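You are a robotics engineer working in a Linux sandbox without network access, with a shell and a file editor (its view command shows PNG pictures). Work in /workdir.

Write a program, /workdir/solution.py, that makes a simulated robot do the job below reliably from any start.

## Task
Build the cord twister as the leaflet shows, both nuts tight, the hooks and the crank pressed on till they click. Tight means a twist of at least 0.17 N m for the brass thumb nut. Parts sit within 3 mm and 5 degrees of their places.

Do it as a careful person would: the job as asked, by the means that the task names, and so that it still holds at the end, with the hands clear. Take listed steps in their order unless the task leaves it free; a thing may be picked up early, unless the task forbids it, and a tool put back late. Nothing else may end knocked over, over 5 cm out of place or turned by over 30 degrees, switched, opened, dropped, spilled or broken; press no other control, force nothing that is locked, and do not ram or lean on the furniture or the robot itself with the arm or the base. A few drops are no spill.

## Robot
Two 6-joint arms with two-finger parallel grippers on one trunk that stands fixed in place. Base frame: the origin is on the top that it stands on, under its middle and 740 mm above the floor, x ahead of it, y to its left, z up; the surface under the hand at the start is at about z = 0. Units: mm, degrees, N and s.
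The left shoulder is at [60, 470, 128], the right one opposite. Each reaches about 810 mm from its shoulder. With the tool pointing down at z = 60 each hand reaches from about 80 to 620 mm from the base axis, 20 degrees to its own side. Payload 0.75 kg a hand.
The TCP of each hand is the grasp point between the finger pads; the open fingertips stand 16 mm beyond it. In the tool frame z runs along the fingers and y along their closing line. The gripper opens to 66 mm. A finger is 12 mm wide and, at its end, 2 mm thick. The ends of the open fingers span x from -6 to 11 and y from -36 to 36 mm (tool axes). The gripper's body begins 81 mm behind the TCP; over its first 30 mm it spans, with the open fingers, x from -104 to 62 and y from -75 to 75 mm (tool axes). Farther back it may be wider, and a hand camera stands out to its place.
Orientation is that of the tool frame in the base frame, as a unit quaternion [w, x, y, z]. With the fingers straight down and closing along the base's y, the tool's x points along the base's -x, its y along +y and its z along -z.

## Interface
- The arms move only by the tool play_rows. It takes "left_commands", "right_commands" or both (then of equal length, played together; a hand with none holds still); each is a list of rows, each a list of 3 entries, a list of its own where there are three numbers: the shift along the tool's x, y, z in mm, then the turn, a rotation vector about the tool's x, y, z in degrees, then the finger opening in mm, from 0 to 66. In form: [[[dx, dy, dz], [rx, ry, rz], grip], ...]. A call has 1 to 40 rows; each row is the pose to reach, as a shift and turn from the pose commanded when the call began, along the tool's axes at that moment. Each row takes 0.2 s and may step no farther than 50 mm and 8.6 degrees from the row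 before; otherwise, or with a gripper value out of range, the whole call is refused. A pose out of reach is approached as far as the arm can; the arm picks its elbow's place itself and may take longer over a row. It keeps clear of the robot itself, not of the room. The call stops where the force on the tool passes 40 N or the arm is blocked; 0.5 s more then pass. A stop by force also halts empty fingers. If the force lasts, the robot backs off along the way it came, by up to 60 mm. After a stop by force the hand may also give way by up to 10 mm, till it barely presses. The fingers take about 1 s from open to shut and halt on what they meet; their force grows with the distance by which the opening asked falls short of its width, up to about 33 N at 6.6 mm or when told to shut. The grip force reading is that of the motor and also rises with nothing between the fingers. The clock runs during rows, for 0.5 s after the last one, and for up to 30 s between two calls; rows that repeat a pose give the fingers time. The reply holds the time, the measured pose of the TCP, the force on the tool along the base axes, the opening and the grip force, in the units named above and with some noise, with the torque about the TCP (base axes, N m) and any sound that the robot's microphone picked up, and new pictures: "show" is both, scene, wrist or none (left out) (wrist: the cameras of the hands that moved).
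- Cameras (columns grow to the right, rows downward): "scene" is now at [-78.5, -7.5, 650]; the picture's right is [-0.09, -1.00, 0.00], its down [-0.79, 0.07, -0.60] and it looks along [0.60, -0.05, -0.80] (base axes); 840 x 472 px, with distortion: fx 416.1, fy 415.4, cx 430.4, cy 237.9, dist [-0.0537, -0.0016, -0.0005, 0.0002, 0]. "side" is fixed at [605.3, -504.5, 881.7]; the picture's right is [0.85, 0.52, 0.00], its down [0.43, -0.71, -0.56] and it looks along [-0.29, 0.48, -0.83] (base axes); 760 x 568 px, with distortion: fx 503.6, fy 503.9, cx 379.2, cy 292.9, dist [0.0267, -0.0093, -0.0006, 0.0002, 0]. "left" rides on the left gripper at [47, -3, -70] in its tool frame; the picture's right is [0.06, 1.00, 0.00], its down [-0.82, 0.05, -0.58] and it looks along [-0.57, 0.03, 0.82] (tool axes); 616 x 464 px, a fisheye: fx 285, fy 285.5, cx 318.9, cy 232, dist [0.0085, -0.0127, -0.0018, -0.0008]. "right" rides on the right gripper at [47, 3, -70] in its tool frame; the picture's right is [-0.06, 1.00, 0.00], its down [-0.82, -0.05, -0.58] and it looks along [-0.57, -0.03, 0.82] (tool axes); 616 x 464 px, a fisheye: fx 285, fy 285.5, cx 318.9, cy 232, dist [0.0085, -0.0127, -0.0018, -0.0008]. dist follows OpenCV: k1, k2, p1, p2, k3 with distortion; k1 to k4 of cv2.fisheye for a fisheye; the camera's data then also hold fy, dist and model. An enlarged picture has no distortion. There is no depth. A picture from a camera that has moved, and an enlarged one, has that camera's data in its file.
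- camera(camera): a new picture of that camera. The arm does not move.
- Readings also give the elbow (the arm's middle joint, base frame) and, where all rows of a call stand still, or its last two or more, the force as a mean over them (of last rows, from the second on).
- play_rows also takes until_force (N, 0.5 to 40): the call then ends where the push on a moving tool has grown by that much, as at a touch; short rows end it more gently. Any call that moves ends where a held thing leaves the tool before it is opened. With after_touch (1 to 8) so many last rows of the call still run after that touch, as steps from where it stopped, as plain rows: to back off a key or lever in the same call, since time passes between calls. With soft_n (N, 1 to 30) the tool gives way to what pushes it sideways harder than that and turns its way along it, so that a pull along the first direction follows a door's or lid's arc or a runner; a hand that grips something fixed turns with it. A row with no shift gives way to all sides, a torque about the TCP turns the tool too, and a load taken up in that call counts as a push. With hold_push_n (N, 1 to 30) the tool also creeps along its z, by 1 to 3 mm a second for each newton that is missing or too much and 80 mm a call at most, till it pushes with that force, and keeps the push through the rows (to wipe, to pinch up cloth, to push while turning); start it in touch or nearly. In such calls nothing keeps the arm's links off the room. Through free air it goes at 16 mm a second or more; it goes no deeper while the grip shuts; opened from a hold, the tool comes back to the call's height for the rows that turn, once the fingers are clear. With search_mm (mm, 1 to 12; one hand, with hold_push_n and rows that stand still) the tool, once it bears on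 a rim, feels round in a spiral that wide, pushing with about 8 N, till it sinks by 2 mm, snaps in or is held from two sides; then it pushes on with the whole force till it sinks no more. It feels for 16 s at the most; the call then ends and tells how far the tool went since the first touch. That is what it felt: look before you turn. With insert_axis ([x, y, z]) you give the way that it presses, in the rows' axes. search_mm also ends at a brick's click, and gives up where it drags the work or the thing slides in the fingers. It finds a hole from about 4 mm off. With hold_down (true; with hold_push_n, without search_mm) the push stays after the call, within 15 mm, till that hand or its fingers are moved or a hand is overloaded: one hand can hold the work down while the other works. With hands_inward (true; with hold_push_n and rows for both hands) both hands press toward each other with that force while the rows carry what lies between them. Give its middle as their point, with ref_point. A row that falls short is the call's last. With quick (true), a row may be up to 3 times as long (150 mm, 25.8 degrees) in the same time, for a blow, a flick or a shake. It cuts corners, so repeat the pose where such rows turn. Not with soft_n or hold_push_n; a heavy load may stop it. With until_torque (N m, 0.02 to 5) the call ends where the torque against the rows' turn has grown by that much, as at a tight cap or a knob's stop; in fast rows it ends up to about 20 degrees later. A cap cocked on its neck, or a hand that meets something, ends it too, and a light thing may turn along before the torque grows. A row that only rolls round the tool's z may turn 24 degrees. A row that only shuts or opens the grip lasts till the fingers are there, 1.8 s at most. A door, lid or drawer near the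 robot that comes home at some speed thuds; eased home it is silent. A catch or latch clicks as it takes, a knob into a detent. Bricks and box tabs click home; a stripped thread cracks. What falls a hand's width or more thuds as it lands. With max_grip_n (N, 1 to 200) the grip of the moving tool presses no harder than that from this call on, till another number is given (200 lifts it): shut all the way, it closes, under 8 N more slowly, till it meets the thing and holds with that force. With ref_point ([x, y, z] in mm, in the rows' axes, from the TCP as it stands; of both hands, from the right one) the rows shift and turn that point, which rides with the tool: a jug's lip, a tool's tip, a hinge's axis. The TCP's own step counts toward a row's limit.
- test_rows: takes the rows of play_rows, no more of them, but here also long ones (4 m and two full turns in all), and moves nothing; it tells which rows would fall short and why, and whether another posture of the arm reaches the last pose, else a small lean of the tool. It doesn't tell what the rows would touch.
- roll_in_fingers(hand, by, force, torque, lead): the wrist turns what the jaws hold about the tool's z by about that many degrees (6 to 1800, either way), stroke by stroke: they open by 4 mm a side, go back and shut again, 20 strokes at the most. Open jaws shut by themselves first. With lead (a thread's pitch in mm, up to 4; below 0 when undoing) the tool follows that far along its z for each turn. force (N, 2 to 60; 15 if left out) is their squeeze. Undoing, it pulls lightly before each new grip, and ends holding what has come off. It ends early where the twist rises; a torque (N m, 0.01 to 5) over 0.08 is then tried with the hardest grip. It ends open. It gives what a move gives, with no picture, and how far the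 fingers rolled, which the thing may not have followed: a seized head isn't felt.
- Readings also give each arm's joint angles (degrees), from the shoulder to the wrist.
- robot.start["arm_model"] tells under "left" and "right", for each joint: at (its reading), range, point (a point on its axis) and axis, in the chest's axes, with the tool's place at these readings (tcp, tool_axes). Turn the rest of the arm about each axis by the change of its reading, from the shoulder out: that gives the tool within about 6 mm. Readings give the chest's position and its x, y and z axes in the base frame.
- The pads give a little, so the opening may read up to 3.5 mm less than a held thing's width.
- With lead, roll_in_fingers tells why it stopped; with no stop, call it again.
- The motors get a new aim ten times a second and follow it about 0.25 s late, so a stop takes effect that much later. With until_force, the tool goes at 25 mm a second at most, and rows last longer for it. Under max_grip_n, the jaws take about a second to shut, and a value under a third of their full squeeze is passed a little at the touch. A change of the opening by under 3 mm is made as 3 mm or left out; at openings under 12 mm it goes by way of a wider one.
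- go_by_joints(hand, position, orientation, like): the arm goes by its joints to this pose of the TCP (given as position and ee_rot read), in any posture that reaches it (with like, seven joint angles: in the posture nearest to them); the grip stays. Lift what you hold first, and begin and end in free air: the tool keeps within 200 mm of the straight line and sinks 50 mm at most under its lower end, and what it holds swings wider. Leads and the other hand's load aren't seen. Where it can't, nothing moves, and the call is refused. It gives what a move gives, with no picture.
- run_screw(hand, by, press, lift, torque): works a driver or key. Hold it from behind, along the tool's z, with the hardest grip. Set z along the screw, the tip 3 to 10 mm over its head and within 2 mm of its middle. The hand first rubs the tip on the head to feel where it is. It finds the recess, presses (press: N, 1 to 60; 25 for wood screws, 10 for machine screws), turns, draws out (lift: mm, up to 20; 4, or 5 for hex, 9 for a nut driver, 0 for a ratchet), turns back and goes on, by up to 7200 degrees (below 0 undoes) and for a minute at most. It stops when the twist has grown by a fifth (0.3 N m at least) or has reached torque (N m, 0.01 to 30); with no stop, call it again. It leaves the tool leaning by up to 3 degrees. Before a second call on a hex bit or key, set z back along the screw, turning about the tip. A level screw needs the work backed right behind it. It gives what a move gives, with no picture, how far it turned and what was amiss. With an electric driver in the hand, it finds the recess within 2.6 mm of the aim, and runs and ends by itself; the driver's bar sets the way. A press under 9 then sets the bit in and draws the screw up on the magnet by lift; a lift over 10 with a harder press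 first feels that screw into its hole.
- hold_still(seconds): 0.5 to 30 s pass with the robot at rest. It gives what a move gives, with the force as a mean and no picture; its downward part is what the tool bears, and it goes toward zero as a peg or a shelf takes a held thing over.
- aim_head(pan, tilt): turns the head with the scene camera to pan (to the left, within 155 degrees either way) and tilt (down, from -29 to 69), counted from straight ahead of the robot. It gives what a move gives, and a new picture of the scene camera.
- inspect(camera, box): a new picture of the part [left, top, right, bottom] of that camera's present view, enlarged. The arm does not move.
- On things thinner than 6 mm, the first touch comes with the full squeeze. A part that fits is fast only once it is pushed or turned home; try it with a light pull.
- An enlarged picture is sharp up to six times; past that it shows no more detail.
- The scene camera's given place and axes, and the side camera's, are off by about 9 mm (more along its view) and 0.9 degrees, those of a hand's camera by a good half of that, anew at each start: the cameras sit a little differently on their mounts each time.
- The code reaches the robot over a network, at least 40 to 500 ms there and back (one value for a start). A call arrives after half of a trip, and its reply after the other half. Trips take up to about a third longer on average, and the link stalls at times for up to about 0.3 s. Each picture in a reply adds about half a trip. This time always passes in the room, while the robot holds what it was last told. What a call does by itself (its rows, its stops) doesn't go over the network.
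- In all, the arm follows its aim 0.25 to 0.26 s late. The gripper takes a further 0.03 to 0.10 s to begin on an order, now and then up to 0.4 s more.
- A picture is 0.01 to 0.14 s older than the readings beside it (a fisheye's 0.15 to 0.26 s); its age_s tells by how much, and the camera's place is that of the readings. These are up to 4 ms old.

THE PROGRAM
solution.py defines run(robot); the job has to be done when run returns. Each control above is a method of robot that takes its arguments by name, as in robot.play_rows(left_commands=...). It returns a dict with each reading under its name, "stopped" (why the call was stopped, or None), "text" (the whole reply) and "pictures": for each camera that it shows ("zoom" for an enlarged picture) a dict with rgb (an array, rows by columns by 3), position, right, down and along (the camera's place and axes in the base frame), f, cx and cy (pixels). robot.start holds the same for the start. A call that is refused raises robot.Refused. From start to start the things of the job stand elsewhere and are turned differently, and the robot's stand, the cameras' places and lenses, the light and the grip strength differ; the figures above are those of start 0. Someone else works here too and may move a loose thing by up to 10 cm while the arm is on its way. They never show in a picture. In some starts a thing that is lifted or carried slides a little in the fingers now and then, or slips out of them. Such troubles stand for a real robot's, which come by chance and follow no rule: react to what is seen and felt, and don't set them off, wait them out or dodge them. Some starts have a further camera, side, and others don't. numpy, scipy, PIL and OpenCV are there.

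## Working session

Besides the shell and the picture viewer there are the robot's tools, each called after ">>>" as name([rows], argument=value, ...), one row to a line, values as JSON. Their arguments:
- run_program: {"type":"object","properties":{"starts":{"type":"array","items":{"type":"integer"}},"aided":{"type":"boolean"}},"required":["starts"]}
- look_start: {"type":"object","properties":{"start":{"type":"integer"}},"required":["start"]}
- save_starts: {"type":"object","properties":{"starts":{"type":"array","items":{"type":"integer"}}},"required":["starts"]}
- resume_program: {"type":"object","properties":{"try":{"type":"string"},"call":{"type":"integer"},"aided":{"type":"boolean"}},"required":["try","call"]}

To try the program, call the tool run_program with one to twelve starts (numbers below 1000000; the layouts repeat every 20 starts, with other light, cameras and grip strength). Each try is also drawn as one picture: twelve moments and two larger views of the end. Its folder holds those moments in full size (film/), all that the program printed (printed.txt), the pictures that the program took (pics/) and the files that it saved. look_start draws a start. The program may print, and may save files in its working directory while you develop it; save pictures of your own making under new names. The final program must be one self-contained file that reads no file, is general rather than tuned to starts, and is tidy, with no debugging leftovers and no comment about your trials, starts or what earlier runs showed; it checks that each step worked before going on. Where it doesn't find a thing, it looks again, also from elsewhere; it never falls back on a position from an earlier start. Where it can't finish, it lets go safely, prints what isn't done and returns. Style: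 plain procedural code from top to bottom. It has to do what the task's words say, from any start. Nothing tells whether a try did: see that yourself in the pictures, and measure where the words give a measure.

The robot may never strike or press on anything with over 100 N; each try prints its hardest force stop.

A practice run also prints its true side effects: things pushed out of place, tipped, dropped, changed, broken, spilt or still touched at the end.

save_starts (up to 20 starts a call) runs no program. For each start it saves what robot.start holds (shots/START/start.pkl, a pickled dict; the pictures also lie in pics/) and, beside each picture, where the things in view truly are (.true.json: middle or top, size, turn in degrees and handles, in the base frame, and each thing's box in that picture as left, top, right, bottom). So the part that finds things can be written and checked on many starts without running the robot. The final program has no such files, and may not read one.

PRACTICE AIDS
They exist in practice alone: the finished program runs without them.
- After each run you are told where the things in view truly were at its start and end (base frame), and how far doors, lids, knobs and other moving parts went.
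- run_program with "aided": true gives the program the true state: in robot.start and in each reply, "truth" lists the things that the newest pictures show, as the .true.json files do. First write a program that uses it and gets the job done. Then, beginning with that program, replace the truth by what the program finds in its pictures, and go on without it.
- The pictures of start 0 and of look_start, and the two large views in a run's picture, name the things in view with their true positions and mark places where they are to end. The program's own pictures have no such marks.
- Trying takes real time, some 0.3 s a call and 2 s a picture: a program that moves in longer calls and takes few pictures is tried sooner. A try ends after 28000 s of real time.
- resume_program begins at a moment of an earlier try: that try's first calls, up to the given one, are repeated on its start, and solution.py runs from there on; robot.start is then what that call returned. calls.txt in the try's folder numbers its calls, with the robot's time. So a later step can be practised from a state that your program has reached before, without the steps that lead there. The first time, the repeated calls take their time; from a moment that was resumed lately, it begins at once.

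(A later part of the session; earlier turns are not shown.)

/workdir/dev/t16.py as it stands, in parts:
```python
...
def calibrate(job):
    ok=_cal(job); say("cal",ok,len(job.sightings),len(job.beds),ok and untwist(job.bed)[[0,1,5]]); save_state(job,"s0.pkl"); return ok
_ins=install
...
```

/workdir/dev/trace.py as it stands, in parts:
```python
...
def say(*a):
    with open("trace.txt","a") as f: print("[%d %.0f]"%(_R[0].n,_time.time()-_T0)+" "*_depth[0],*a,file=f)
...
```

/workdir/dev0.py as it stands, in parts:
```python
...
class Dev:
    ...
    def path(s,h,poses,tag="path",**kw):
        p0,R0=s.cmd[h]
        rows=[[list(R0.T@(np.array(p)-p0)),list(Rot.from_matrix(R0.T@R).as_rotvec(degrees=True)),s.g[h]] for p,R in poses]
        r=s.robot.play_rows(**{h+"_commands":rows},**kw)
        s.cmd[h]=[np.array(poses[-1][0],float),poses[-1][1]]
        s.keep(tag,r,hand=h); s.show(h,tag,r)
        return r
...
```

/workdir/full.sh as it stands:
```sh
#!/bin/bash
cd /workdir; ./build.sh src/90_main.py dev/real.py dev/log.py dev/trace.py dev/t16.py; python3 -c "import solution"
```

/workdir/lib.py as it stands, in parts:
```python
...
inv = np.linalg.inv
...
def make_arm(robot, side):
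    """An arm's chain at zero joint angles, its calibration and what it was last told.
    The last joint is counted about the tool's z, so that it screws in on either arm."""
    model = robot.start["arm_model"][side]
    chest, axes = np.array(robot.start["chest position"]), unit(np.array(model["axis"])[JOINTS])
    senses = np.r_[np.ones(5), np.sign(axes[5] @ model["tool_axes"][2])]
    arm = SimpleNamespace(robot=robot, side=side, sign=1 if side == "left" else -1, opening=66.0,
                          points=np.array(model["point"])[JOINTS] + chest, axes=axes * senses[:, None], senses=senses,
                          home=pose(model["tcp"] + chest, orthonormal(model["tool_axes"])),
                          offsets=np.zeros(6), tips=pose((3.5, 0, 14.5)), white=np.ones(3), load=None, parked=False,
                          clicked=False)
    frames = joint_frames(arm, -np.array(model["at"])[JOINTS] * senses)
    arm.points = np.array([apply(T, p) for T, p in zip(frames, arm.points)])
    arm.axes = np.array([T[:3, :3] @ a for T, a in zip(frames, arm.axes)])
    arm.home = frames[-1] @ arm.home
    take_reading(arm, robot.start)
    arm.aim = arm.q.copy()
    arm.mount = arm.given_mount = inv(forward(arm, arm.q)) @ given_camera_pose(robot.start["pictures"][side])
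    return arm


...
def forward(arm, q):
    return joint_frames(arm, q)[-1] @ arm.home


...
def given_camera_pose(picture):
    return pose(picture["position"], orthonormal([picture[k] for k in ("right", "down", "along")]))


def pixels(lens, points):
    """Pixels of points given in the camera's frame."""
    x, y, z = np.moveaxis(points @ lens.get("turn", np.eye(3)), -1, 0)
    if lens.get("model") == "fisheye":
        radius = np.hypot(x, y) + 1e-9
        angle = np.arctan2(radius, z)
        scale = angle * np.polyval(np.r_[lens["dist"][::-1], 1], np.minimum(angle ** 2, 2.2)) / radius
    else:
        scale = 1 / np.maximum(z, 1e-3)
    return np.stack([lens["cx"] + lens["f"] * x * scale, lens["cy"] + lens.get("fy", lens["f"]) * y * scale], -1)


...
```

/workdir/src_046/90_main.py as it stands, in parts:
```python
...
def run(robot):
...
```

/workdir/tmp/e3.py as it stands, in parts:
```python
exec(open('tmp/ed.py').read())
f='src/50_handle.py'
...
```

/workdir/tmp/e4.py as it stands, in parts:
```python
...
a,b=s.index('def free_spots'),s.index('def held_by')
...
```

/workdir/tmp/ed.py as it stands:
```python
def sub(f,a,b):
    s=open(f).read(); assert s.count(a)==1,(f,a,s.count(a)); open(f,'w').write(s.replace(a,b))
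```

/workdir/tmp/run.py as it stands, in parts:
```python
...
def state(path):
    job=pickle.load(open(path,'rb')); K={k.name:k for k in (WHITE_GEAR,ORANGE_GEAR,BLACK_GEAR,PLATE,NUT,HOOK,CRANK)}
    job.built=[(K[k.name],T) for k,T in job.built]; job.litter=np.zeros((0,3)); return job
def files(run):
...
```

View /workdir/tmp/m.png

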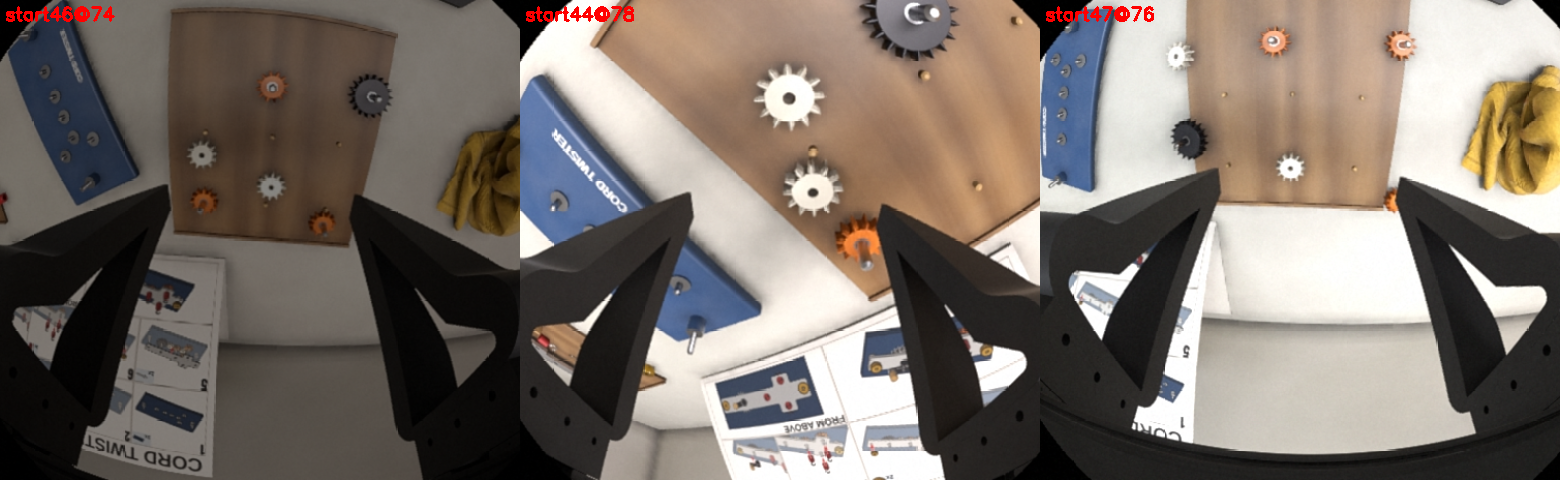

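```bash
cd /workdir && cat src/35_track.py | head -150; sed -n 1,34p src/40_calib.py; sed -n 85,130p src/40_calib.py
```

```text
def make_view(arm, picture):
    rgb = cv2.GaussianBlur(picture["rgb"].astype(np.float32), (0, 0), 0.6) / 255
    return SimpleNamespace(arm=arm, lens=picture, rgb=rgb, q=arm.q.copy(), width=arm.width, channels={}, mask=None)


def look(arm):
    """A picture from the hand's camera, once the arm has come to rest."""
    rest(arm)
    return make_view(arm, arm.robot.camera(camera=arm.side)["pictures"][arm.side])


def enlarged(view, picture):
    """An enlarged picture as a view of its own, at half size, in the frame of the view that it is from."""
    turn = given_camera_pose(view.lens)[:3, :3].T @ given_camera_pose(picture)[:3, :3]
    lens = dict(f=picture["f"] / 2, cx=picture["cx"] / 2 - 0.25, cy=picture["cy"] / 2 - 0.25, turn=turn)
    rgb = cv2.resize(picture["rgb"].astype(np.float32) / 255, None, fx=0.5, fy=0.5, interpolation=cv2.INTER_AREA)
    grid = np.stack(np.meshgrid(np.arange(rgb.shape[1]), np.arange(rgb.shape[0])), -1)
    mask = sample(free_mask(view), pixels(view.lens, rays(lens, grid)))
    mask = cv2.erode(mask, np.ones((5, 5)), borderValue=0)
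    return SimpleNamespace(arm=view.arm, lens=lens, rgb=rgb, q=view.q, channels={}, mask=mask)


def zoom(view, point, size):
    """A closer view of what lies within size / 2 of a point; the arm must not have moved since the view."""
    local = apply(inv(camera_pose(view)), point)
    half = np.clip(size / 2 / norm(local) * view.lens["f"], 55, 200)
    height, width = view.rgb.shape[:2]
    u, v = np.clip(pixels(view.lens, local), half, [width - 1 - half, height - 1 - half])
    frame = [int(u - half), int(v - half), int(u + half), int(v + half)]
    return enlarged(view, view.arm.robot.inspect(camera=view.arm.side, box=frame)["pictures"]["zoom"])


def camera_pose(view):
    return forward(view.arm, view.q + view.arm.offsets) @ view.arm.mount


def ramp(value, none, full):
    return np.clip((value - none) / (full - none), 0, 1)


def channel(view, name):
    """How much each pixel looks like a material; an edge of it is a step of about one."""
    if name not in view.channels:
        r, g, b = np.moveaxis(view.rgb / view.arm.white, -1, 0)
        warm, yellow = np.log((r + 0.03) / (g + 0.03)), np.log((g + 0.03) / (b + 0.03))
        formula = {
            "any": lambda: view.rgb / 0.35,
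            "dark": lambda: -np.minimum(view.rgb.max(2), 0.65) / 0.4,
            "light": lambda: view.rgb[..., 1] / 0.2,
            "bed": lambda: (b - 2 * r) / 0.55,
            "steel": lambda: (view.rgb[..., 0] - 0.6 * view.rgb[..., 2]) / 0.2,
            "orange": lambda: (r - 0.8 * g - 0.9 * b) / 0.4,
            "red": lambda: (r - 1.6 * g) / 0.5,
            "blue paint": lambda: ramp((b - r) / (r + g + b + 0.15), 0.01, 0.11),
            "orange paint": lambda: ramp(warm, 0.3, 0.48) * ramp(yellow, 0.1, 0.3),
            "red paint": lambda: ramp(warm, 0.6, 0.9) * ramp(yellow, 0.4, 0.2),
            "white paint": lambda: ramp(np.abs(warm + yellow), 0.35, 0.2) * ramp(g, 0.4, 0.6),
            "black paint": lambda: (ramp(np.abs(warm + yellow + 0.05), 0.3, 0.2)
                                    * ramp(r / np.percentile(r, 85), 0.66, 0.45)),
            "brass": lambda: ramp(yellow - 1.2 * warm, 0.25, 0.5) * ramp(warm, -0.3, -0.15)}
        view.channels[name] = formula[name]().astype(np.float32)
    return view.channels[name]


def free_mask(view):
    """Pixels that show the room: neither the fingers nor the rim of the lens."""
    if view.mask is None:
        mask = np.zeros(view.rgb.shape[:2], np.uint8)
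        cv2.circle(mask, (round(view.lens["cx"]), round(view.lens["cy"])), 300, 1, -1)
        for side in (1, -1):
            corners = apply(view.arm.fingers.pose, (FINGER + [0, view.width / 2, 0]) * [1, side, 1])
            border = np.vstack([np.linspace(a, b, 8) for a, b in zip(corners, np.roll(corners, -1, 0))])
            cv2.fillPoly(mask, [pixels(view.lens, border).round().astype(np.int32)], 0)
        view.mask = cv2.erode(mask, np.ones((5, 5)), borderValue=0)
    return view.mask


def outline(pieces, covers, blockers, eye, spacing):
    """Points on the outline of a union of convex pieces as seen from eye, and its direction there.
    Covers hide what lies behind them, blockers also what is seen just beside them."""
    facing = turn_onto(unit(unit(np.vstack(pieces) - eye).mean(0)), EZ)

    def flat(points):
        local = (points - eye) @ facing.T
        return local[:, :2] / np.maximum(local[:, 2:], 1.0)

    hulls = [p[cv2.convexHull(flat(p).astype(np.float32), returnPoints=False)[:, 0]]
             for p in pieces + covers + blockers]
    margins = [0.001] * len(pieces) + [0.003] * len(covers) + [0.008] * len(blockers)
    points, tangents, owners = [], [], []
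    for index, rim in enumerate(hulls[:len(pieces)]):
        edges = np.roll(rim, -1, 0) - rim
        ends = np.cumsum(norm(edges, axis=1))
        along = np.arange(spacing / 2, ends[-1], spacing)
        edge = np.searchsorted(ends, along)
        points.append(rim[edge] + edges[edge] - unit(edges[edge]) * (ends[edge] - along)[:, None])
        tangents.append(unit(edges[edge]))
        owners.append(np.full(len(edge), index))
    points, tangents, owners = np.vstack(points), np.vstack(tangents), np.concatenate(owners)
    seen, where = np.ones(len(points), bool), flat(points)
    for index, corners in enumerate(map(flat, hulls)):
        outward = unit((np.roll(corners, -1, 0) - corners)[:, ::-1] * [1, -1])
        distance = (where @ outward.T - (corners * outward).sum(1)).max(1)
        seen &= (owners == index) | (distance > margins[index])
    return points[seen], tangents[seen]


def find_edges(image, uv, normals, reach):
    """How far along each normal the picture steps down most, and by how much."""
    steps = np.arange(-reach - 2, reach + 2.1, 0.5)
    probes = uv[:, None] + normals[:, None] * steps[:, None]
    across = normals[:, None, ::-1] * [1, -1]
    profile = sum(sample(image, probes + k * across) for k in (-0.8, 0, 0.8)) / 3
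    drop, steps = profile[:, :-4] - profile[:, 4:], steps[2:-2]
    drop = norm(drop, axis=2) if drop.ndim == 3 else drop
    best = np.clip((drop * np.exp(-0.35 * (steps / reach) ** 2)).argmax(1), 1, len(steps) - 2)
    before, peak, after = (drop[np.arange(len(uv)), best + k] for k in (-1, 0, 1))
    between = np.clip(0.5 * (before - after) / np.minimum(before - 2 * peak + after, -1e-6), -1, 1)
    return steps[best] + 0.5 * between, peak


def project_edges(view, T, points, tangents):
    """Pixels and outward normals of outline points, for a pose T in the camera's frame."""
    uv = pixels(view.lens, apply(T, points))
    along = unit(pixels(view.lens, apply(T, points + 0.05 * tangents)) - uv)
    return uv, along[:, ::-1] * [1, -1]


def fit_edges(view, edges_of, guess, spread, reaches, mask=None):
    """Refine a pose in the camera's frame till the edges that edges_of(pose) gives lie on the picture's."""
    T, prior = guess, inv(spread) if np.ndim(spread) == 2 else np.diag(1 / np.square(spread))
    magnification = view.lens["f"] / 285
    for reach in np.array(reaches) * magnification:
        found = []
        for points, tangents, name in edges_of(T):
            uv, normals = project_edges(view, T, points, tangents)
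            free = np.ones(len(uv), bool) if mask is None or not len(uv) else sample(mask, uv) > 0
            if free.any():
                points, uv, normals = points[free], uv[free], normals[free]
                shift, strength = find_edges(channel(view, name), uv, normals, reach)
                found.append((points, uv + normals * shift[:, None], normals, strength, np.full(len(uv), name)))
        if not found:
            return SimpleNamespace(pose=guess, information=np.zeros((6, 6)), support=0.0, count=0, score=0.0, layers={})
        points, targets, normals, strength, names = (np.concatenate(column) for column in zip(*found))
        for _ in range(4):
            errors = [((pixels(view.lens, apply(T @ twist(step), points)) - targets) * normals).sum(1)
                      for step in np.vstack([np.zeros(6), np.eye(6) * 0.01])]
            error, jacobian = errors[0], (np.array(errors[1:]) - errors[0]).T / 0.01


# ---------------------------------------------------------------- calibration

FINGER_NOISE = (0.3, 0.3, 0.6, 0.3, 0.3, 0.3)
CALIBRATION_VIEWS = [(0, 0, 0, 190), (-80, 10, -15, 200), (80, 10, 15, 200),
                     (0, 40, 0, 220), (-140, -20, 0, 220), (140, -20, 0, 220)]  # turn, pitch, lean, distance


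def measure_white(arm, view):
    """The camera's colour cast, from the bright and nearly grey table."""
    colours = view.rgb[::4, ::4].reshape(-1, 3)
    grey = colours[(colours.min(1) > 0.45) & (colours.max(1) < 0.96) & (colours.min(1) > 0.75 * colours.max(1))]
    arm.white = np.median(grey / grey.mean(1, keepdims=True), 0) if len(grey) > 200 else np.ones(3)


def sight_fingers(arm, views):
    """Where the fingertips are in the camera's frame. They are what stays dark in every view."""
    view = SimpleNamespace(arm=arm, lens=views[0].lens, channels={}, rgb=np.max([v.rgb for v in views], 0))
    points, tangents = [], []
    for side in (1, -1):
        for (a, b), way in zip((FINGER_EDGES + [0, views[0].width / 2, 0]) * [1, side, 1], (-1, -1, 1)):
            points.append(np.linspace(a, b, 14)[2:-2])
            tangents.append(np.tile(unit(b - a) * side * way, (10, 1)))
    points, tangents, nominal = np.vstack(points), np.vstack(tangents), inv(arm.given_mount) @ arm.tips
    shifts = np.stack(np.meshgrid(np.arange(-15, 16, 1.5), np.arange(-15, 16, 1.5), np.arange(-21, 22, 3)), -1)
    shifts = shifts.reshape(-1, 1, 3)
    normals = project_edges(view, nominal, points, tangents)[1]
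    uv, dark = pixels(view.lens, apply(nominal, points + shifts)), channel(view, "dark")
    score = (sample(dark, uv - 3 * normals) - sample(dark, uv + 3 * normals)).sum(1)
    return fit_edges(view, lambda T: [(points, tangents, "dark")], nominal @ pose(shifts[score.argmax(), 0]),
                     (4, 4, 4, 0.5, 0.5, 0.5), (6, 4, 3, 2, 2))


    blue, sharpness = from_above(view, "blue paint", grid)
    guess, share = match_area((2 * blue - 1) * (sharpness > 0), grid, [SLAB], range(0, 180, 5))
    if share < 0.1:
        return None
    rough = track(view, BED[:1], guess, (20, 20, 20, 4, 4, 8), (20, 14, 9, 5, 3))
    fits = [track(view, bed_shape(job), rough.pose @ flat_pose(0, 0, 0, yaw), (3, 3, 8, 3, 3, 2), (4, 3, 2, 2))
            for yaw in (0, 180)]
    marks = [fit.pose[:3, 0] @ job.bed[:3, 0] if job.built else fit.layers.get("steel", 0) for fit in fits]
    fit = fits[np.argmax(marks)]
    return fit if fit.support > 0.6 and fit.count > 150 and np.ptp(marks) > 0.25 else None


def calibrate(job):
    """Find the fingers in each hand's camera, then the arms' and cameras' errors from views of the bed."""
    views = []
    for arm in job.arms:
        for x, y, z, yaw in ((270, 60, 260, 180), (300, 120, 230, 125), (240, 110, 230, 235)):
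            travel(job, arm, pose((x, y * arm.sign, z), downward(yaw)))
            views.append(look(arm))
        measure_white(arm, views[-3])
        arm.fingers = sight_fingers(arm, views[-3:])
        arm.mount = arm.tips @ inv(arm.fingers.pose)
    for view in views:
        sight_bed(job, view)
    for arm in job.arms[::-1]:
        if job.bed is None and not seek_bed(job, arm):
            return False
        for turn, pitch, lean, distance in CALIBRATION_VIEWS:
            target = job.bed[:3, 3] + EZ * WASHER_TOP
            sight_bed(job, look_at(job, arm, target, distance, heading(arm.points[1] - target) + turn, pitch, lean))
    return all(sum(s.arm is arm for s in job.sightings) >= 4 for arm in job.arms)


def sight_bed(job, view):
    fit = view and find_bed(job, view)
    if fit:
        add_sighting(job, view, fit)
        job.depth = max(job.depth, apply(job.bed, SLAB)[:, 0].max() + 15)
    return bool(fit)


def seek_bed(job, arm):
    targets = [(330, 0, 15), (200, 100 * arm.sign, 15), (450, 100 * arm.sign, 15), (330, -100 * arm.sign, 15)]
    return any(sight_bed(job, look_at(job, arm, target, 330)) for target in targets)
```

```bash
cd /workdir; sed -n 151,185p src/35_track.py; ls shots | tr '\n' ' '; cat > tmp/n5.py <<'E'
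import glob,cv2,numpy as np,os
rows=[]
for d in sorted(glob.glob('runs/0*')):
    for side in ('left','right'):
        fs=sorted(glob.glob(d+f'/pics/*_{side}.png'),key=lambda f:int(os.path.basename(f).split('_')[0]))
        if len(fs)<30: continue
        v=[np.percentile(cv2.imread(f)[::4,::4].reshape(-1,3),85,axis=0)[::-1]/255 for f in fs[1:4]+fs[4::len(fs)//8]]
        v=np.array(v); rows.append((v[:3,1].mean().round(2),d[5:],side,v[:,1].min().round(2),v[:,1].max().round(2),(v[0]/v[0,1]).round(2)))
rows.sort(key=lambda r:r[0]); print(len(rows))
for r in rows[:10]+rows[-4:]: print(*r)
print(np.percentile([r[0] for r in rows],[5,10,25,50,75,90]))
E
./py tmp/n5.py
```

```text
            scale = max(reach / 4, 0.5)
            weight = np.clip(strength / 0.2 - 0.4, 0, 1) / (1 + (error / scale) ** 2) / (2 * scale) ** 2
            information = jacobian.T @ (jacobian * weight[:, None])
            T = T @ twist(-np.linalg.solve(information + prior,
                                           jacobian.T @ (error * weight) + prior @ untwist(inv(guess) @ T)))
        support = (np.abs(error) < max(1.0, 0.7 * magnification)) & (strength > 0.12)
    return SimpleNamespace(pose=T, information=information, support=support.mean(), count=int(support.sum()),
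                           score=(support * ramp(strength, 0, 0.35) - 0.3).sum(),
                           layers={name: support[names == name].mean() for name in set(names)})


def spread_about(T, frame, spread):
    """Covariance of a pose T that may be off by `spread` along and about the axes of another frame."""
    link = inv(T) @ frame
    slopes = np.array([untwist(link @ twist(0.01 * step) @ inv(link)) / 0.01 for step in np.eye(6)]).T
    return slopes @ np.diag(np.square(spread)) @ slopes.T


def track(view, shape, guess, spread, reaches, blockers=()):
    """Fit a shape's pose in the base frame to a view. Blockers are pieces in the base frame."""
    camera = camera_pose(view)

    def edges_of(T):
        eye = inv(T)[:3, 3]
        covers, hiding, edges = [], [apply(inv(camera @ T), p) for p in blockers], []
        for pieces, name in shape[::-1]:
            facing = 1 if pieces[0][0, 2] >= shape[0][0][0][:, 2].mean() else -1
            if np.ptp(pieces[0][:, 2]) == 0 and facing * unit(eye - pieces[0][0])[2] < 0.25:
                continue
            if name:
                edges.append((*outline(pieces, covers, hiding, eye, norm(eye) * 3 / view.lens["f"]), name))
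            (covers if name else hiding).extend(pieces)
        return edges

    fit = fit_edges(view, edges_of, inv(camera) @ guess, spread, reaches, free_mask(view))
0 1 10 11 12 13 14 15 16 17 18 19 2 3 4 5 6 7 8 9 175
0.44 052_start46 left 0.42 0.45 [1.05 1.   0.94]
0.63 051_start40 left 0.59 0.71 [1.05 1.   0.95]
0.67 040_start1336 right 0.48 0.75 [1.07 1.   0.96]
0.69 039_start1000 left 0.66 0.8 [1.01 1.   0.99]
0.69 044_start85 left 0.63 0.74 [1.08 1.   0.95]
0.69 046_start2022 left 0.48 0.7 [1.06 1.   0.92]
0.7 047_start3089 left 0.62 0.76 [1.13 1.   0.92]
0.71 040_start1336 left 0.63 0.75 [1.06 1.   0.96]
0.72 045_start81 left 0.6 0.77 [1.09 1.   0.88]
0.72 051_start48 right 0.67 0.81 [1.07 1.   0.92]
0.96 040_start1231 left 0.85 0.99 [1.01 1.   0.94]
0.99 047_start3133 right 0.8 1.0 [1. 1. 1.]
1.0 044_start97 right 0.85 1.0 [1. 1. 1.]
1.0 045_start90 right 1.0 1.0 [1. 1. 1.]
[0.72  0.744 0.78  0.82  0.87  0.91 ]
```

>>> save_starts(starts=[200,201,202,203,204,205,206,207,208,209,210,211,212,213,214,215,216,217,218,219])

```text
shots/200: start.pkl, pics/000_scene.true.json, pics/000_right.true.json, pics/000_left.true.json, pics/000_side.true.json
shots/201: start.pkl, pics/000_scene.true.json, pics/000_right.true.json, pics/000_left.true.json, pics/000_side.true.json
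shots/202: start.pkl, pics/000_scene.true.json, pics/000_right.true.json, pics/000_left.true.json, pics/000_side.true.json
shots/203: start.pkl, pics/000_scene.true.json, pics/000_right.true.json, pics/000_left.true.json, pics/000_side.true.json
shots/204: start.pkl, pics/000_scene.true.json, pics/000_right.true.json, pics/000_left.true.json, pics/000_side.true.json
shots/205: start.pkl, pics/000_scene.true.json, pics/000_right.true.json, pics/000_left.true.json, pics/000_side.true.json
shots/206: start.pkl, pics/000_scene.true.json, pics/000_right.true.json, pics/000_left.true.json, pics/000_side.true.json
shots/207: start.pkl, pics/000_scene.true.json, pics/000_right.true.json, pics/000_left.true.json, pics/000_side.true.json
shots/208: start.pkl, pics/000_scene.true.json, pics/000_right.true.json, pics/000_left.true.json, pics/000_side.true.json
shots/209: start.pkl, pics/000_scene.true.json, pics/000_right.true.json, pics/000_left.true.json, pics/000_side.true.json
shots/210: start.pkl, pics/000_scene.true.json, pics/000_right.true.json, pics/000_left.true.json, pics/000_side.true.json
shots/211: start.pkl, pics/000_scene.true.json, pics/000_right.true.json, pics/000_left.true.json, pics/000_side.true.json
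shots/212: start.pkl, pics/000_scene.true.json, pics/000_right.true.json, pics/000_left.true.json, pics/000_side.true.json
shots/213: start.pkl, pics/000_scene.true.json, pics/000_right.true.json, pics/000_left.true.json, pics/000_side.true.json
shots/214: start.pkl, pics/000_scene.true.json, pics/000_right.true.json, pics/000_left.true.json, pics/000_side.true.json
shots/215: start.pkl, pics/000_scene.true.json, pics/000_right.true.json, pics/000_left.true.json, pics/000_side.true.json
shots/216: start.pkl, pics/000_scene.true.json, pics/000_right.true.json, pics/000_left.true.json, pics/000_side.true.json
shots/217: start.pkl, pics/000_scene.true.json, pics/000_right.true.json, pics/000_left.true.json, pics/000_side.true.json
shots/218: start.pkl, pics/000_scene.true.json, pics/000_right.true.json, pics/000_left.true.json, pics/000_side.true.json
shots/219: start.pkl, pics/000_scene.true.json, pics/000_right.true.json, pics/000_left.true.json, pics/000_side.true.json
```

>>> save_starts(starts=[220,221,222,223,224,225,226,227,228,229,230,231,232,233,234,235,236,237,238,239])

```text
shots/220: start.pkl, pics/000_scene.true.json, pics/000_right.true.json, pics/000_left.true.json, pics/000_side.true.json
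shots/221: start.pkl, pics/000_scene.true.json, pics/000_right.true.json, pics/000_left.true.json, pics/000_side.true.json
shots/222: start.pkl, pics/000_scene.true.json, pics/000_right.true.json, pics/000_left.true.json, pics/000_side.true.json
shots/223: start.pkl, pics/000_scene.true.json, pics/000_right.true.json, pics/000_left.true.json, pics/000_side.true.json
shots/224: start.pkl, pics/000_scene.true.json, pics/000_right.true.json, pics/000_left.true.json, pics/000_side.true.json
shots/225: start.pkl, pics/000_scene.true.json, pics/000_right.true.json, pics/000_left.true.json, pics/000_side.true.json
shots/226: start.pkl, pics/000_scene.true.json, pics/000_right.true.json, pics/000_left.true.json, pics/000_side.true.json
shots/227: start.pkl, pics/000_scene.true.json, pics/000_right.true.json, pics/000_left.true.json, pics/000_side.true.json
shots/228: start.pkl, pics/000_scene.true.json, pics/000_right.true.json, pics/000_left.true.json, pics/000_side.true.json
shots/229: start.pkl, pics/000_scene.true.json, pics/000_right.true.json, pics/000_left.true.json, pics/000_side.true.json
shots/230: start.pkl, pics/000_scene.true.json, pics/000_right.true.json, pics/000_left.true.json, pics/000_side.true.json
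shots/231: start.pkl, pics/000_scene.true.json, pics/000_right.true.json, pics/000_left.true.json, pics/000_side.true.json
shots/232: start.pkl, pics/000_scene.true.json, pics/000_right.true.json, pics/000_left.true.json, pics/000_side.true.json
shots/233: start.pkl, pics/000_scene.true.json, pics/000_right.true.json, pics/000_left.true.json, pics/000_side.true.json
shots/234: start.pkl, pics/000_scene.true.json, pics/000_right.true.json, pics/000_left.true.json, pics/000_side.true.json
shots/235: start.pkl, pics/000_scene.true.json, pics/000_right.true.json, pics/000_left.true.json, pics/000_side.true.json
shots/236: start.pkl, pics/000_scene.true.json, pics/000_right.true.json, pics/000_left.true.json, pics/000_side.true.json
shots/237: start.pkl, pics/000_scene.true.json, pics/000_right.true.json, pics/000_left.true.json, pics/000_side.true.json
shots/238: start.pkl, pics/000_scene.true.json, pics/000_right.true.json, pics/000_left.true.json, pics/000_side.true.json
shots/239: start.pkl, pics/000_scene.true.json, pics/000_right.true.json, pics/000_left.true.json, pics/000_side.true.json
```

>>> save_starts(starts=[240,241,242,243,244,245,246,247,248,249,250,251,252,253,254,255,256,257,258,259])

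```text
shots/240: start.pkl, pics/000_scene.true.json, pics/000_right.true.json, pics/000_left.true.json, pics/000_side.true.json
shots/241: start.pkl, pics/000_scene.true.json, pics/000_right.true.json, pics/000_left.true.json, pics/000_side.true.json
shots/242: start.pkl, pics/000_scene.true.json, pics/000_right.true.json, pics/000_left.true.json, pics/000_side.true.json
shots/243: start.pkl, pics/000_scene.true.json, pics/000_right.true.json, pics/000_left.true.json, pics/000_side.true.json
shots/244: start.pkl, pics/000_scene.true.json, pics/000_right.true.json, pics/000_left.true.json, pics/000_side.true.json
shots/245: start.pkl, pics/000_scene.true.json, pics/000_right.true.json, pics/000_left.true.json, pics/000_side.true.json
shots/246: start.pkl, pics/000_scene.true.json, pics/000_right.true.json, pics/000_left.true.json, pics/000_side.true.json
shots/247: start.pkl, pics/000_scene.true.json, pics/000_right.true.json, pics/000_left.true.json, pics/000_side.true.json
shots/248: start.pkl, pics/000_scene.true.json, pics/000_right.true.json, pics/000_left.true.json, pics/000_side.true.json
shots/249: start.pkl, pics/000_scene.true.json, pics/000_right.true.json, pics/000_left.true.json, pics/000_side.true.json
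shots/250: start.pkl, pics/000_scene.true.json, pics/000_right.true.json, pics/000_left.true.json, pics/000_side.true.json
shots/251: start.pkl, pics/000_scene.true.json, pics/000_right.true.json, pics/000_left.true.json, pics/000_side.true.json
shots/252: start.pkl, pics/000_scene.true.json, pics/000_right.true.json, pics/000_left.true.json, pics/000_side.true.json
shots/253: start.pkl, pics/000_scene.true.json, pics/000_right.true.json, pics/000_left.true.json, pics/000_side.true.json
shots/254: start.pkl, pics/000_scene.true.json, pics/000_right.true.json, pics/000_left.true.json, pics/000_side.true.json
shots/255: start.pkl, pics/000_scene.true.json, pics/000_right.true.json, pics/000_left.true.json, pics/000_side.true.json
shots/256: start.pkl, pics/000_scene.true.json, pics/000_right.true.json, pics/000_left.true.json, pics/000_side.true.json
shots/257: start.pkl, pics/000_scene.true.json, pics/000_right.true.json, pics/000_left.true.json, pics/000_side.true.json
shots/258: start.pkl, pics/000_scene.true.json, pics/000_right.true.json, pics/000_left.true.json, pics/000_side.true.json
shots/259: start.pkl, pics/000_scene.true.json, pics/000_right.true.json, pics/000_left.true.json, pics/000_side.true.json
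```

>>> save_starts(starts=[260,261,262,263,264,265,266,267,268,269,270,271,272,273,274,275,276,277,278,279])

```text
shots/260: start.pkl, pics/000_scene.true.json, pics/000_right.true.json, pics/000_left.true.json, pics/000_side.true.json
shots/261: start.pkl, pics/000_scene.true.json, pics/000_right.true.json, pics/000_left.true.json, pics/000_side.true.json
shots/262: start.pkl, pics/000_scene.true.json, pics/000_right.true.json, pics/000_left.true.json, pics/000_side.true.json
shots/263: start.pkl, pics/000_scene.true.json, pics/000_right.true.json, pics/000_left.true.json, pics/000_side.true.json
shots/264: start.pkl, pics/000_scene.true.json, pics/000_right.true.json, pics/000_left.true.json, pics/000_side.true.json
shots/265: start.pkl, pics/000_scene.true.json, pics/000_right.true.json, pics/000_left.true.json, pics/000_side.true.json
shots/266: start.pkl, pics/000_scene.true.json, pics/000_right.true.json, pics/000_left.true.json, pics/000_side.true.json
shots/267: start.pkl, pics/000_scene.true.json, pics/000_right.true.json, pics/000_left.true.json, pics/000_side.true.json
shots/268: start.pkl, pics/000_scene.true.json, pics/000_right.true.json, pics/000_left.true.json, pics/000_side.true.json
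shots/269: start.pkl, pics/000_scene.true.json, pics/000_right.true.json, pics/000_left.true.json, pics/000_side.true.json
shots/270: start.pkl, pics/000_scene.true.json, pics/000_right.true.json, pics/000_left.true.json, pics/000_side.true.json
shots/271: start.pkl, pics/000_scene.true.json, pics/000_right.true.json, pics/000_left.true.json, pics/000_side.true.json
shots/272: start.pkl, pics/000_scene.true.json, pics/000_right.true.json, pics/000_left.true.json, pics/000_side.true.json
shots/273: start.pkl, pics/000_scene.true.json, pics/000_right.true.json, pics/000_left.true.json, pics/000_side.true.json
shots/274: start.pkl, pics/000_scene.true.json, pics/000_right.true.json, pics/000_left.true.json, pics/000_side.true.json
shots/275: start.pkl, pics/000_scene.true.json, pics/000_right.true.json, pics/000_left.true.json, pics/000_side.true.json
shots/276: start.pkl, pics/000_scene.true.json, pics/000_right.true.json, pics/000_left.true.json, pics/000_side.true.json
shots/277: start.pkl, pics/000_scene.true.json, pics/000_right.true.json, pics/000_left.true.json, pics/000_side.true.json
shots/278: start.pkl, pics/000_scene.true.json, pics/000_right.true.json, pics/000_left.true.json, pics/000_side.true.json
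shots/279: start.pkl, pics/000_scene.true.json, pics/000_right.true.json, pics/000_left.true.json, pics/000_side.true.json
```

>>> save_starts(starts=[280,281,282,283,284,285,286,287,288,289,290,291,292,293,294,295,296,297,298,299])

```text
shots/280: start.pkl, pics/000_scene.true.json, pics/000_right.true.json, pics/000_left.true.json, pics/000_side.true.json
shots/281: start.pkl, pics/000_scene.true.json, pics/000_right.true.json, pics/000_left.true.json, pics/000_side.true.json
shots/282: start.pkl, pics/000_scene.true.json, pics/000_right.true.json, pics/000_left.true.json, pics/000_side.true.json
shots/283: start.pkl, pics/000_scene.true.json, pics/000_right.true.json, pics/000_left.true.json, pics/000_side.true.json
shots/284: start.pkl, pics/000_scene.true.json, pics/000_right.true.json, pics/000_left.true.json, pics/000_side.true.json
shots/285: start.pkl, pics/000_scene.true.json, pics/000_right.true.json, pics/000_left.true.json, pics/000_side.true.json
shots/286: start.pkl, pics/000_scene.true.json, pics/000_right.true.json, pics/000_left.true.json, pics/000_side.true.json
shots/287: start.pkl, pics/000_scene.true.json, pics/000_right.true.json, pics/000_left.true.json, pics/000_side.true.json
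shots/288: start.pkl, pics/000_scene.true.json, pics/000_right.true.json, pics/000_left.true.json, pics/000_side.true.json
shots/289: start.pkl, pics/000_scene.true.json, pics/000_right.true.json, pics/000_left.true.json, pics/000_side.true.json
shots/290: start.pkl, pics/000_scene.true.json, pics/000_right.true.json, pics/000_left.true.json, pics/000_side.true.json
shots/291: start.pkl, pics/000_scene.true.json, pics/000_right.true.json, pics/000_left.true.json, pics/000_side.true.json
shots/292: start.pkl, pics/000_scene.true.json, pics/000_right.true.json, pics/000_left.true.json, pics/000_side.true.json
shots/293: start.pkl, pics/000_scene.true.json, pics/000_right.true.json, pics/000_left.true.json, pics/000_side.true.json
shots/294: start.pkl, pics/000_scene.true.json, pics/000_right.true.json, pics/000_left.true.json, pics/000_side.true.json
shots/295: start.pkl, pics/000_scene.true.json, pics/000_right.true.json, pics/000_left.true.json, pics/000_side.true.json
shots/296: start.pkl, pics/000_scene.true.json, pics/000_right.true.json, pics/000_left.true.json, pics/000_side.true.json
shots/297: start.pkl, pics/000_scene.true.json, pics/000_right.true.json, pics/000_left.true.json, pics/000_side.true.json
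shots/298: start.pkl, pics/000_scene.true.json, pics/000_right.true.json, pics/000_left.true.json, pics/000_side.true.json
shots/299: start.pkl, pics/000_scene.true.json, pics/000_right.true.json, pics/000_left.true.json, pics/000_side.true.json
```

```bash
cd /workdir && cat > tmp/n6.py <<'E'
import glob,cv2,numpy as np,os
rows=[]
for f in glob.glob('shots/*/pics/000_*.png'):
    im=cv2.imread(f); a=im[::3,::3].reshape(-1,3)[:,::-1]/255
    v=np.percentile(a,85,axis=0); g=im[...,1].astype(np.float32); d=g-cv2.GaussianBlur(g,(0,0),1.5)
    rows.append((f.split('/')[1]+os.path.basename(f)[3:-4],v[1].round(2),(v[0]/v[2]).round(2),(v[1]*2/(v[0]+v[2])).round(2),(a.min(1)>.98).mean().round(2),round(float(np.median(abs(d[100:360,100:500]))),2)))
H=[r for r in rows if r[0].endswith(('left','right'))]; O=[r for r in rows if r not in H]
print(len(H))
for k,n in enumerate(['level','r/b','green','clipped','grain'],1):
    s=sorted(H,key=lambda r:r[k]); print(n,*['%s:%s'%(r[0],r[k]) for r in s[:5]],'...',s[len(s)//2][k],'...',*['%s:%s'%(r[0],r[k]) for r in s[-4:]])
print('other cams',*['%s:%s'%(r[0],r[1]) for r in sorted(O,key=lambda r:r[1])[:5]])
E
./py tmp/n6.py
```

```text
240
level 211_left:0.6 284_left:0.64 271_right:0.65 273_right:0.66 264_right:0.67 ... 0.82 ... 217_left:0.99 223_right:0.99 231_right:1.0 202_right:1.0
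r/b 277_right:0.88 243_right:0.92 269_right:0.94 244_right:0.96 270_left:0.97 ... 1.1 ... 272_left:1.26 5_left:1.31 284_right:1.31 263_left:1.32
green 248_left:0.97 272_left:0.97 9_right:0.97 2_left:0.97 239_left:0.98 ... 1.0 ... 277_right:1.04 225_left:1.04 278_right:1.04 11_left:1.05
clipped 219_left:0.0 219_right:0.0 256_right:0.0 248_left:0.0 251_left:0.0 ... 0.0 ... 202_right:0.15 217_left:0.15 223_right:0.15 231_right:0.24
grain 253_right:0.67 18_left:0.67 202_right:0.69 284_right:0.7 6_left:0.7 ... 1.2 ... 261_left:2.06 255_right:2.12 0_right:2.22 233_left:2.23
other cams 274_side:0.58 298_scene:0.67 6_scene:0.67 273_side:0.67 268_scene:0.69
```

```bash
cd /workdir && cat > tmp/e4.py <<'E'
exec(open('tmp/ed.py').read())
sub('src/20_arm.py','''    arm.mount = arm.given_mount = inv(forward(arm, arm.q)) @ given_camera_pose(robot.start["pictures"][side])
''','''    arm.mount = arm.given_mount = inv(forward(arm, arm.q)) @ given_camera_pose(robot.start["pictures"][side])
    arm.gain = camera_gain(robot.start["pictures"][side])
''')
sub('src/30_cam.py','''def pixels(lens, points):''','''def camera_gain(picture):
    """The factor that brings a camera's values to 0..1; a dim one's are raised till the table is as light as usual."""
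    return float(max(1 / 255, 0.78 / np.percentile(picture["rgb"][..., 1], 85)))


def pixels(lens, points):''')
sub('src/35_track.py','(0, 0), 0.6) / 255','(0, 0), 0.6) * arm.gain')
sub('src/35_track.py','''    rgb = cv2.resize(picture["rgb"].astype(np.float32) / 255, None, fx=0.5, fy=0.5, interpolation=cv2.INTER_AREA)''',
'''    rgb = cv2.resize(np.float32(picture["rgb"]) * view.arm.gain, None, fx=0.5, fy=0.5, interpolation=cv2.INTER_AREA)''')
sub('tmp/run.py',"    job.built=[(K[k.name],T)","    for a in job.arms: a.gain=getattr(a,'gain',1/255)\n    job.built=[(K[k.name],T)")
sub('dev/t16.py','say("cal",ok,','say("cal",ok,[round(a.gain*255,2) for a in job.arms],')
E
python tmp/e4.py; ./full.sh; awk 'length>120' lib.py; grep -n "255" lib.py
for f in runs/052_*/trace.txt; do n=$(grep -n "bring ==== crank" $f | cut -d: -f1); [ -n "$n" ] && sed -n "$((n-9)),${n}p" $f | grep -A1 " press 5" | grep -E "load" | cut -c12-140; done
```

```text
625:    return float(max(1 / 255, 0.78 / np.percentile(picture["rgb"][..., 1], 85)))
   load s0.91 n40 [-0.2  0.3 -2.5] turn [-0.4  0.5  0. ] [369.   38.8  41.2] t2 h134 | err [-0.2 -2.8 -0.2] true t0 y136.0
   load s1.00 n38 [-0.3  0.5 -2. ] turn [-1.7 -0.6  0.3] [405.3  98.2  50.3] t0 h-37 | err [-3.5 -3.3 -0.7] true t0 y-36.0
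   load s0.93 n39 [-0.1  0.5 -1.6] turn [ 3.8 -5.5 -3.2] [404.   96.7  40.2] t5 h-30 | err [-4.  -4.1 -1.4] true t5 y-32.0
  load s0.98 n43 [ 0.2  0.6 -2.3] turn [-0.6 -0.  -0.5] [263.1  48.8  41.3] t1 h-69 | err [ 0.4 -0.5  0.1] true t0 y-69.0
  load s0.98 n40 [ 0.3  0.5 -2. ] turn [-0.2  0.4  0.2] [344.1 -54.3  41.7] t1 h-124 | err [6.1 5.6 0.4] true t1 y-124.0
   load s1.00 n41 [ 0.1  0.3 -3.2] turn [ 0.1 -0.3 -0.6] [302.8   1.8  51.1] t2 h-105 | err [1.  0.4 0.5] true t3 y-104.0
   load s0.93 n40 [ 0.1  0.3 -3.2] turn [-0.5 -0.1 -0.3] [302.    0.8  41.4] t4 h-105 | err [1.1 1.1 0.5] true t4 y-104.0
   load s0.94 n34 [-0.1  0.3 -2.6] turn [ 0.2 -0.1 -0.3] [332.4  54.1  40.7] t0 h-33 | err [ 0.3 -0.5 -0.4] true t1 y-35.0
   load s0.95 n36 [-0.8  0.5 -2.9] turn [-0.1 -0.  -0.1] [315.7  47.1  43.1] t2 h136 | err [1.3 3.2 1.7] true t2 y137.0
   load s0.95 n37 [ 0.3  0.  -2.2] turn [ 0.2 -0.2 -0. ] [270.9  14.8  41.3] t1 h-109 | err [ 6.  -1.8 -0.1] true t1 y-109.0
  load s0.96 n46 [ 0.3  0.3 -2.9] turn [-0.6 -3.2 -0. ] [330.   90.9  51.2] t2 h-165 | err [ 3.1 -4.1  0. ] true t3 y-164.0
  load s0.98 n50 [ 0.5  0.3 -2.1] turn [-1.5  1.2  0.4] [329.9  88.1  40.6] t1 h-164 | err [ 3.1 -4.1 -0.7] true t1 y-163.0
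```

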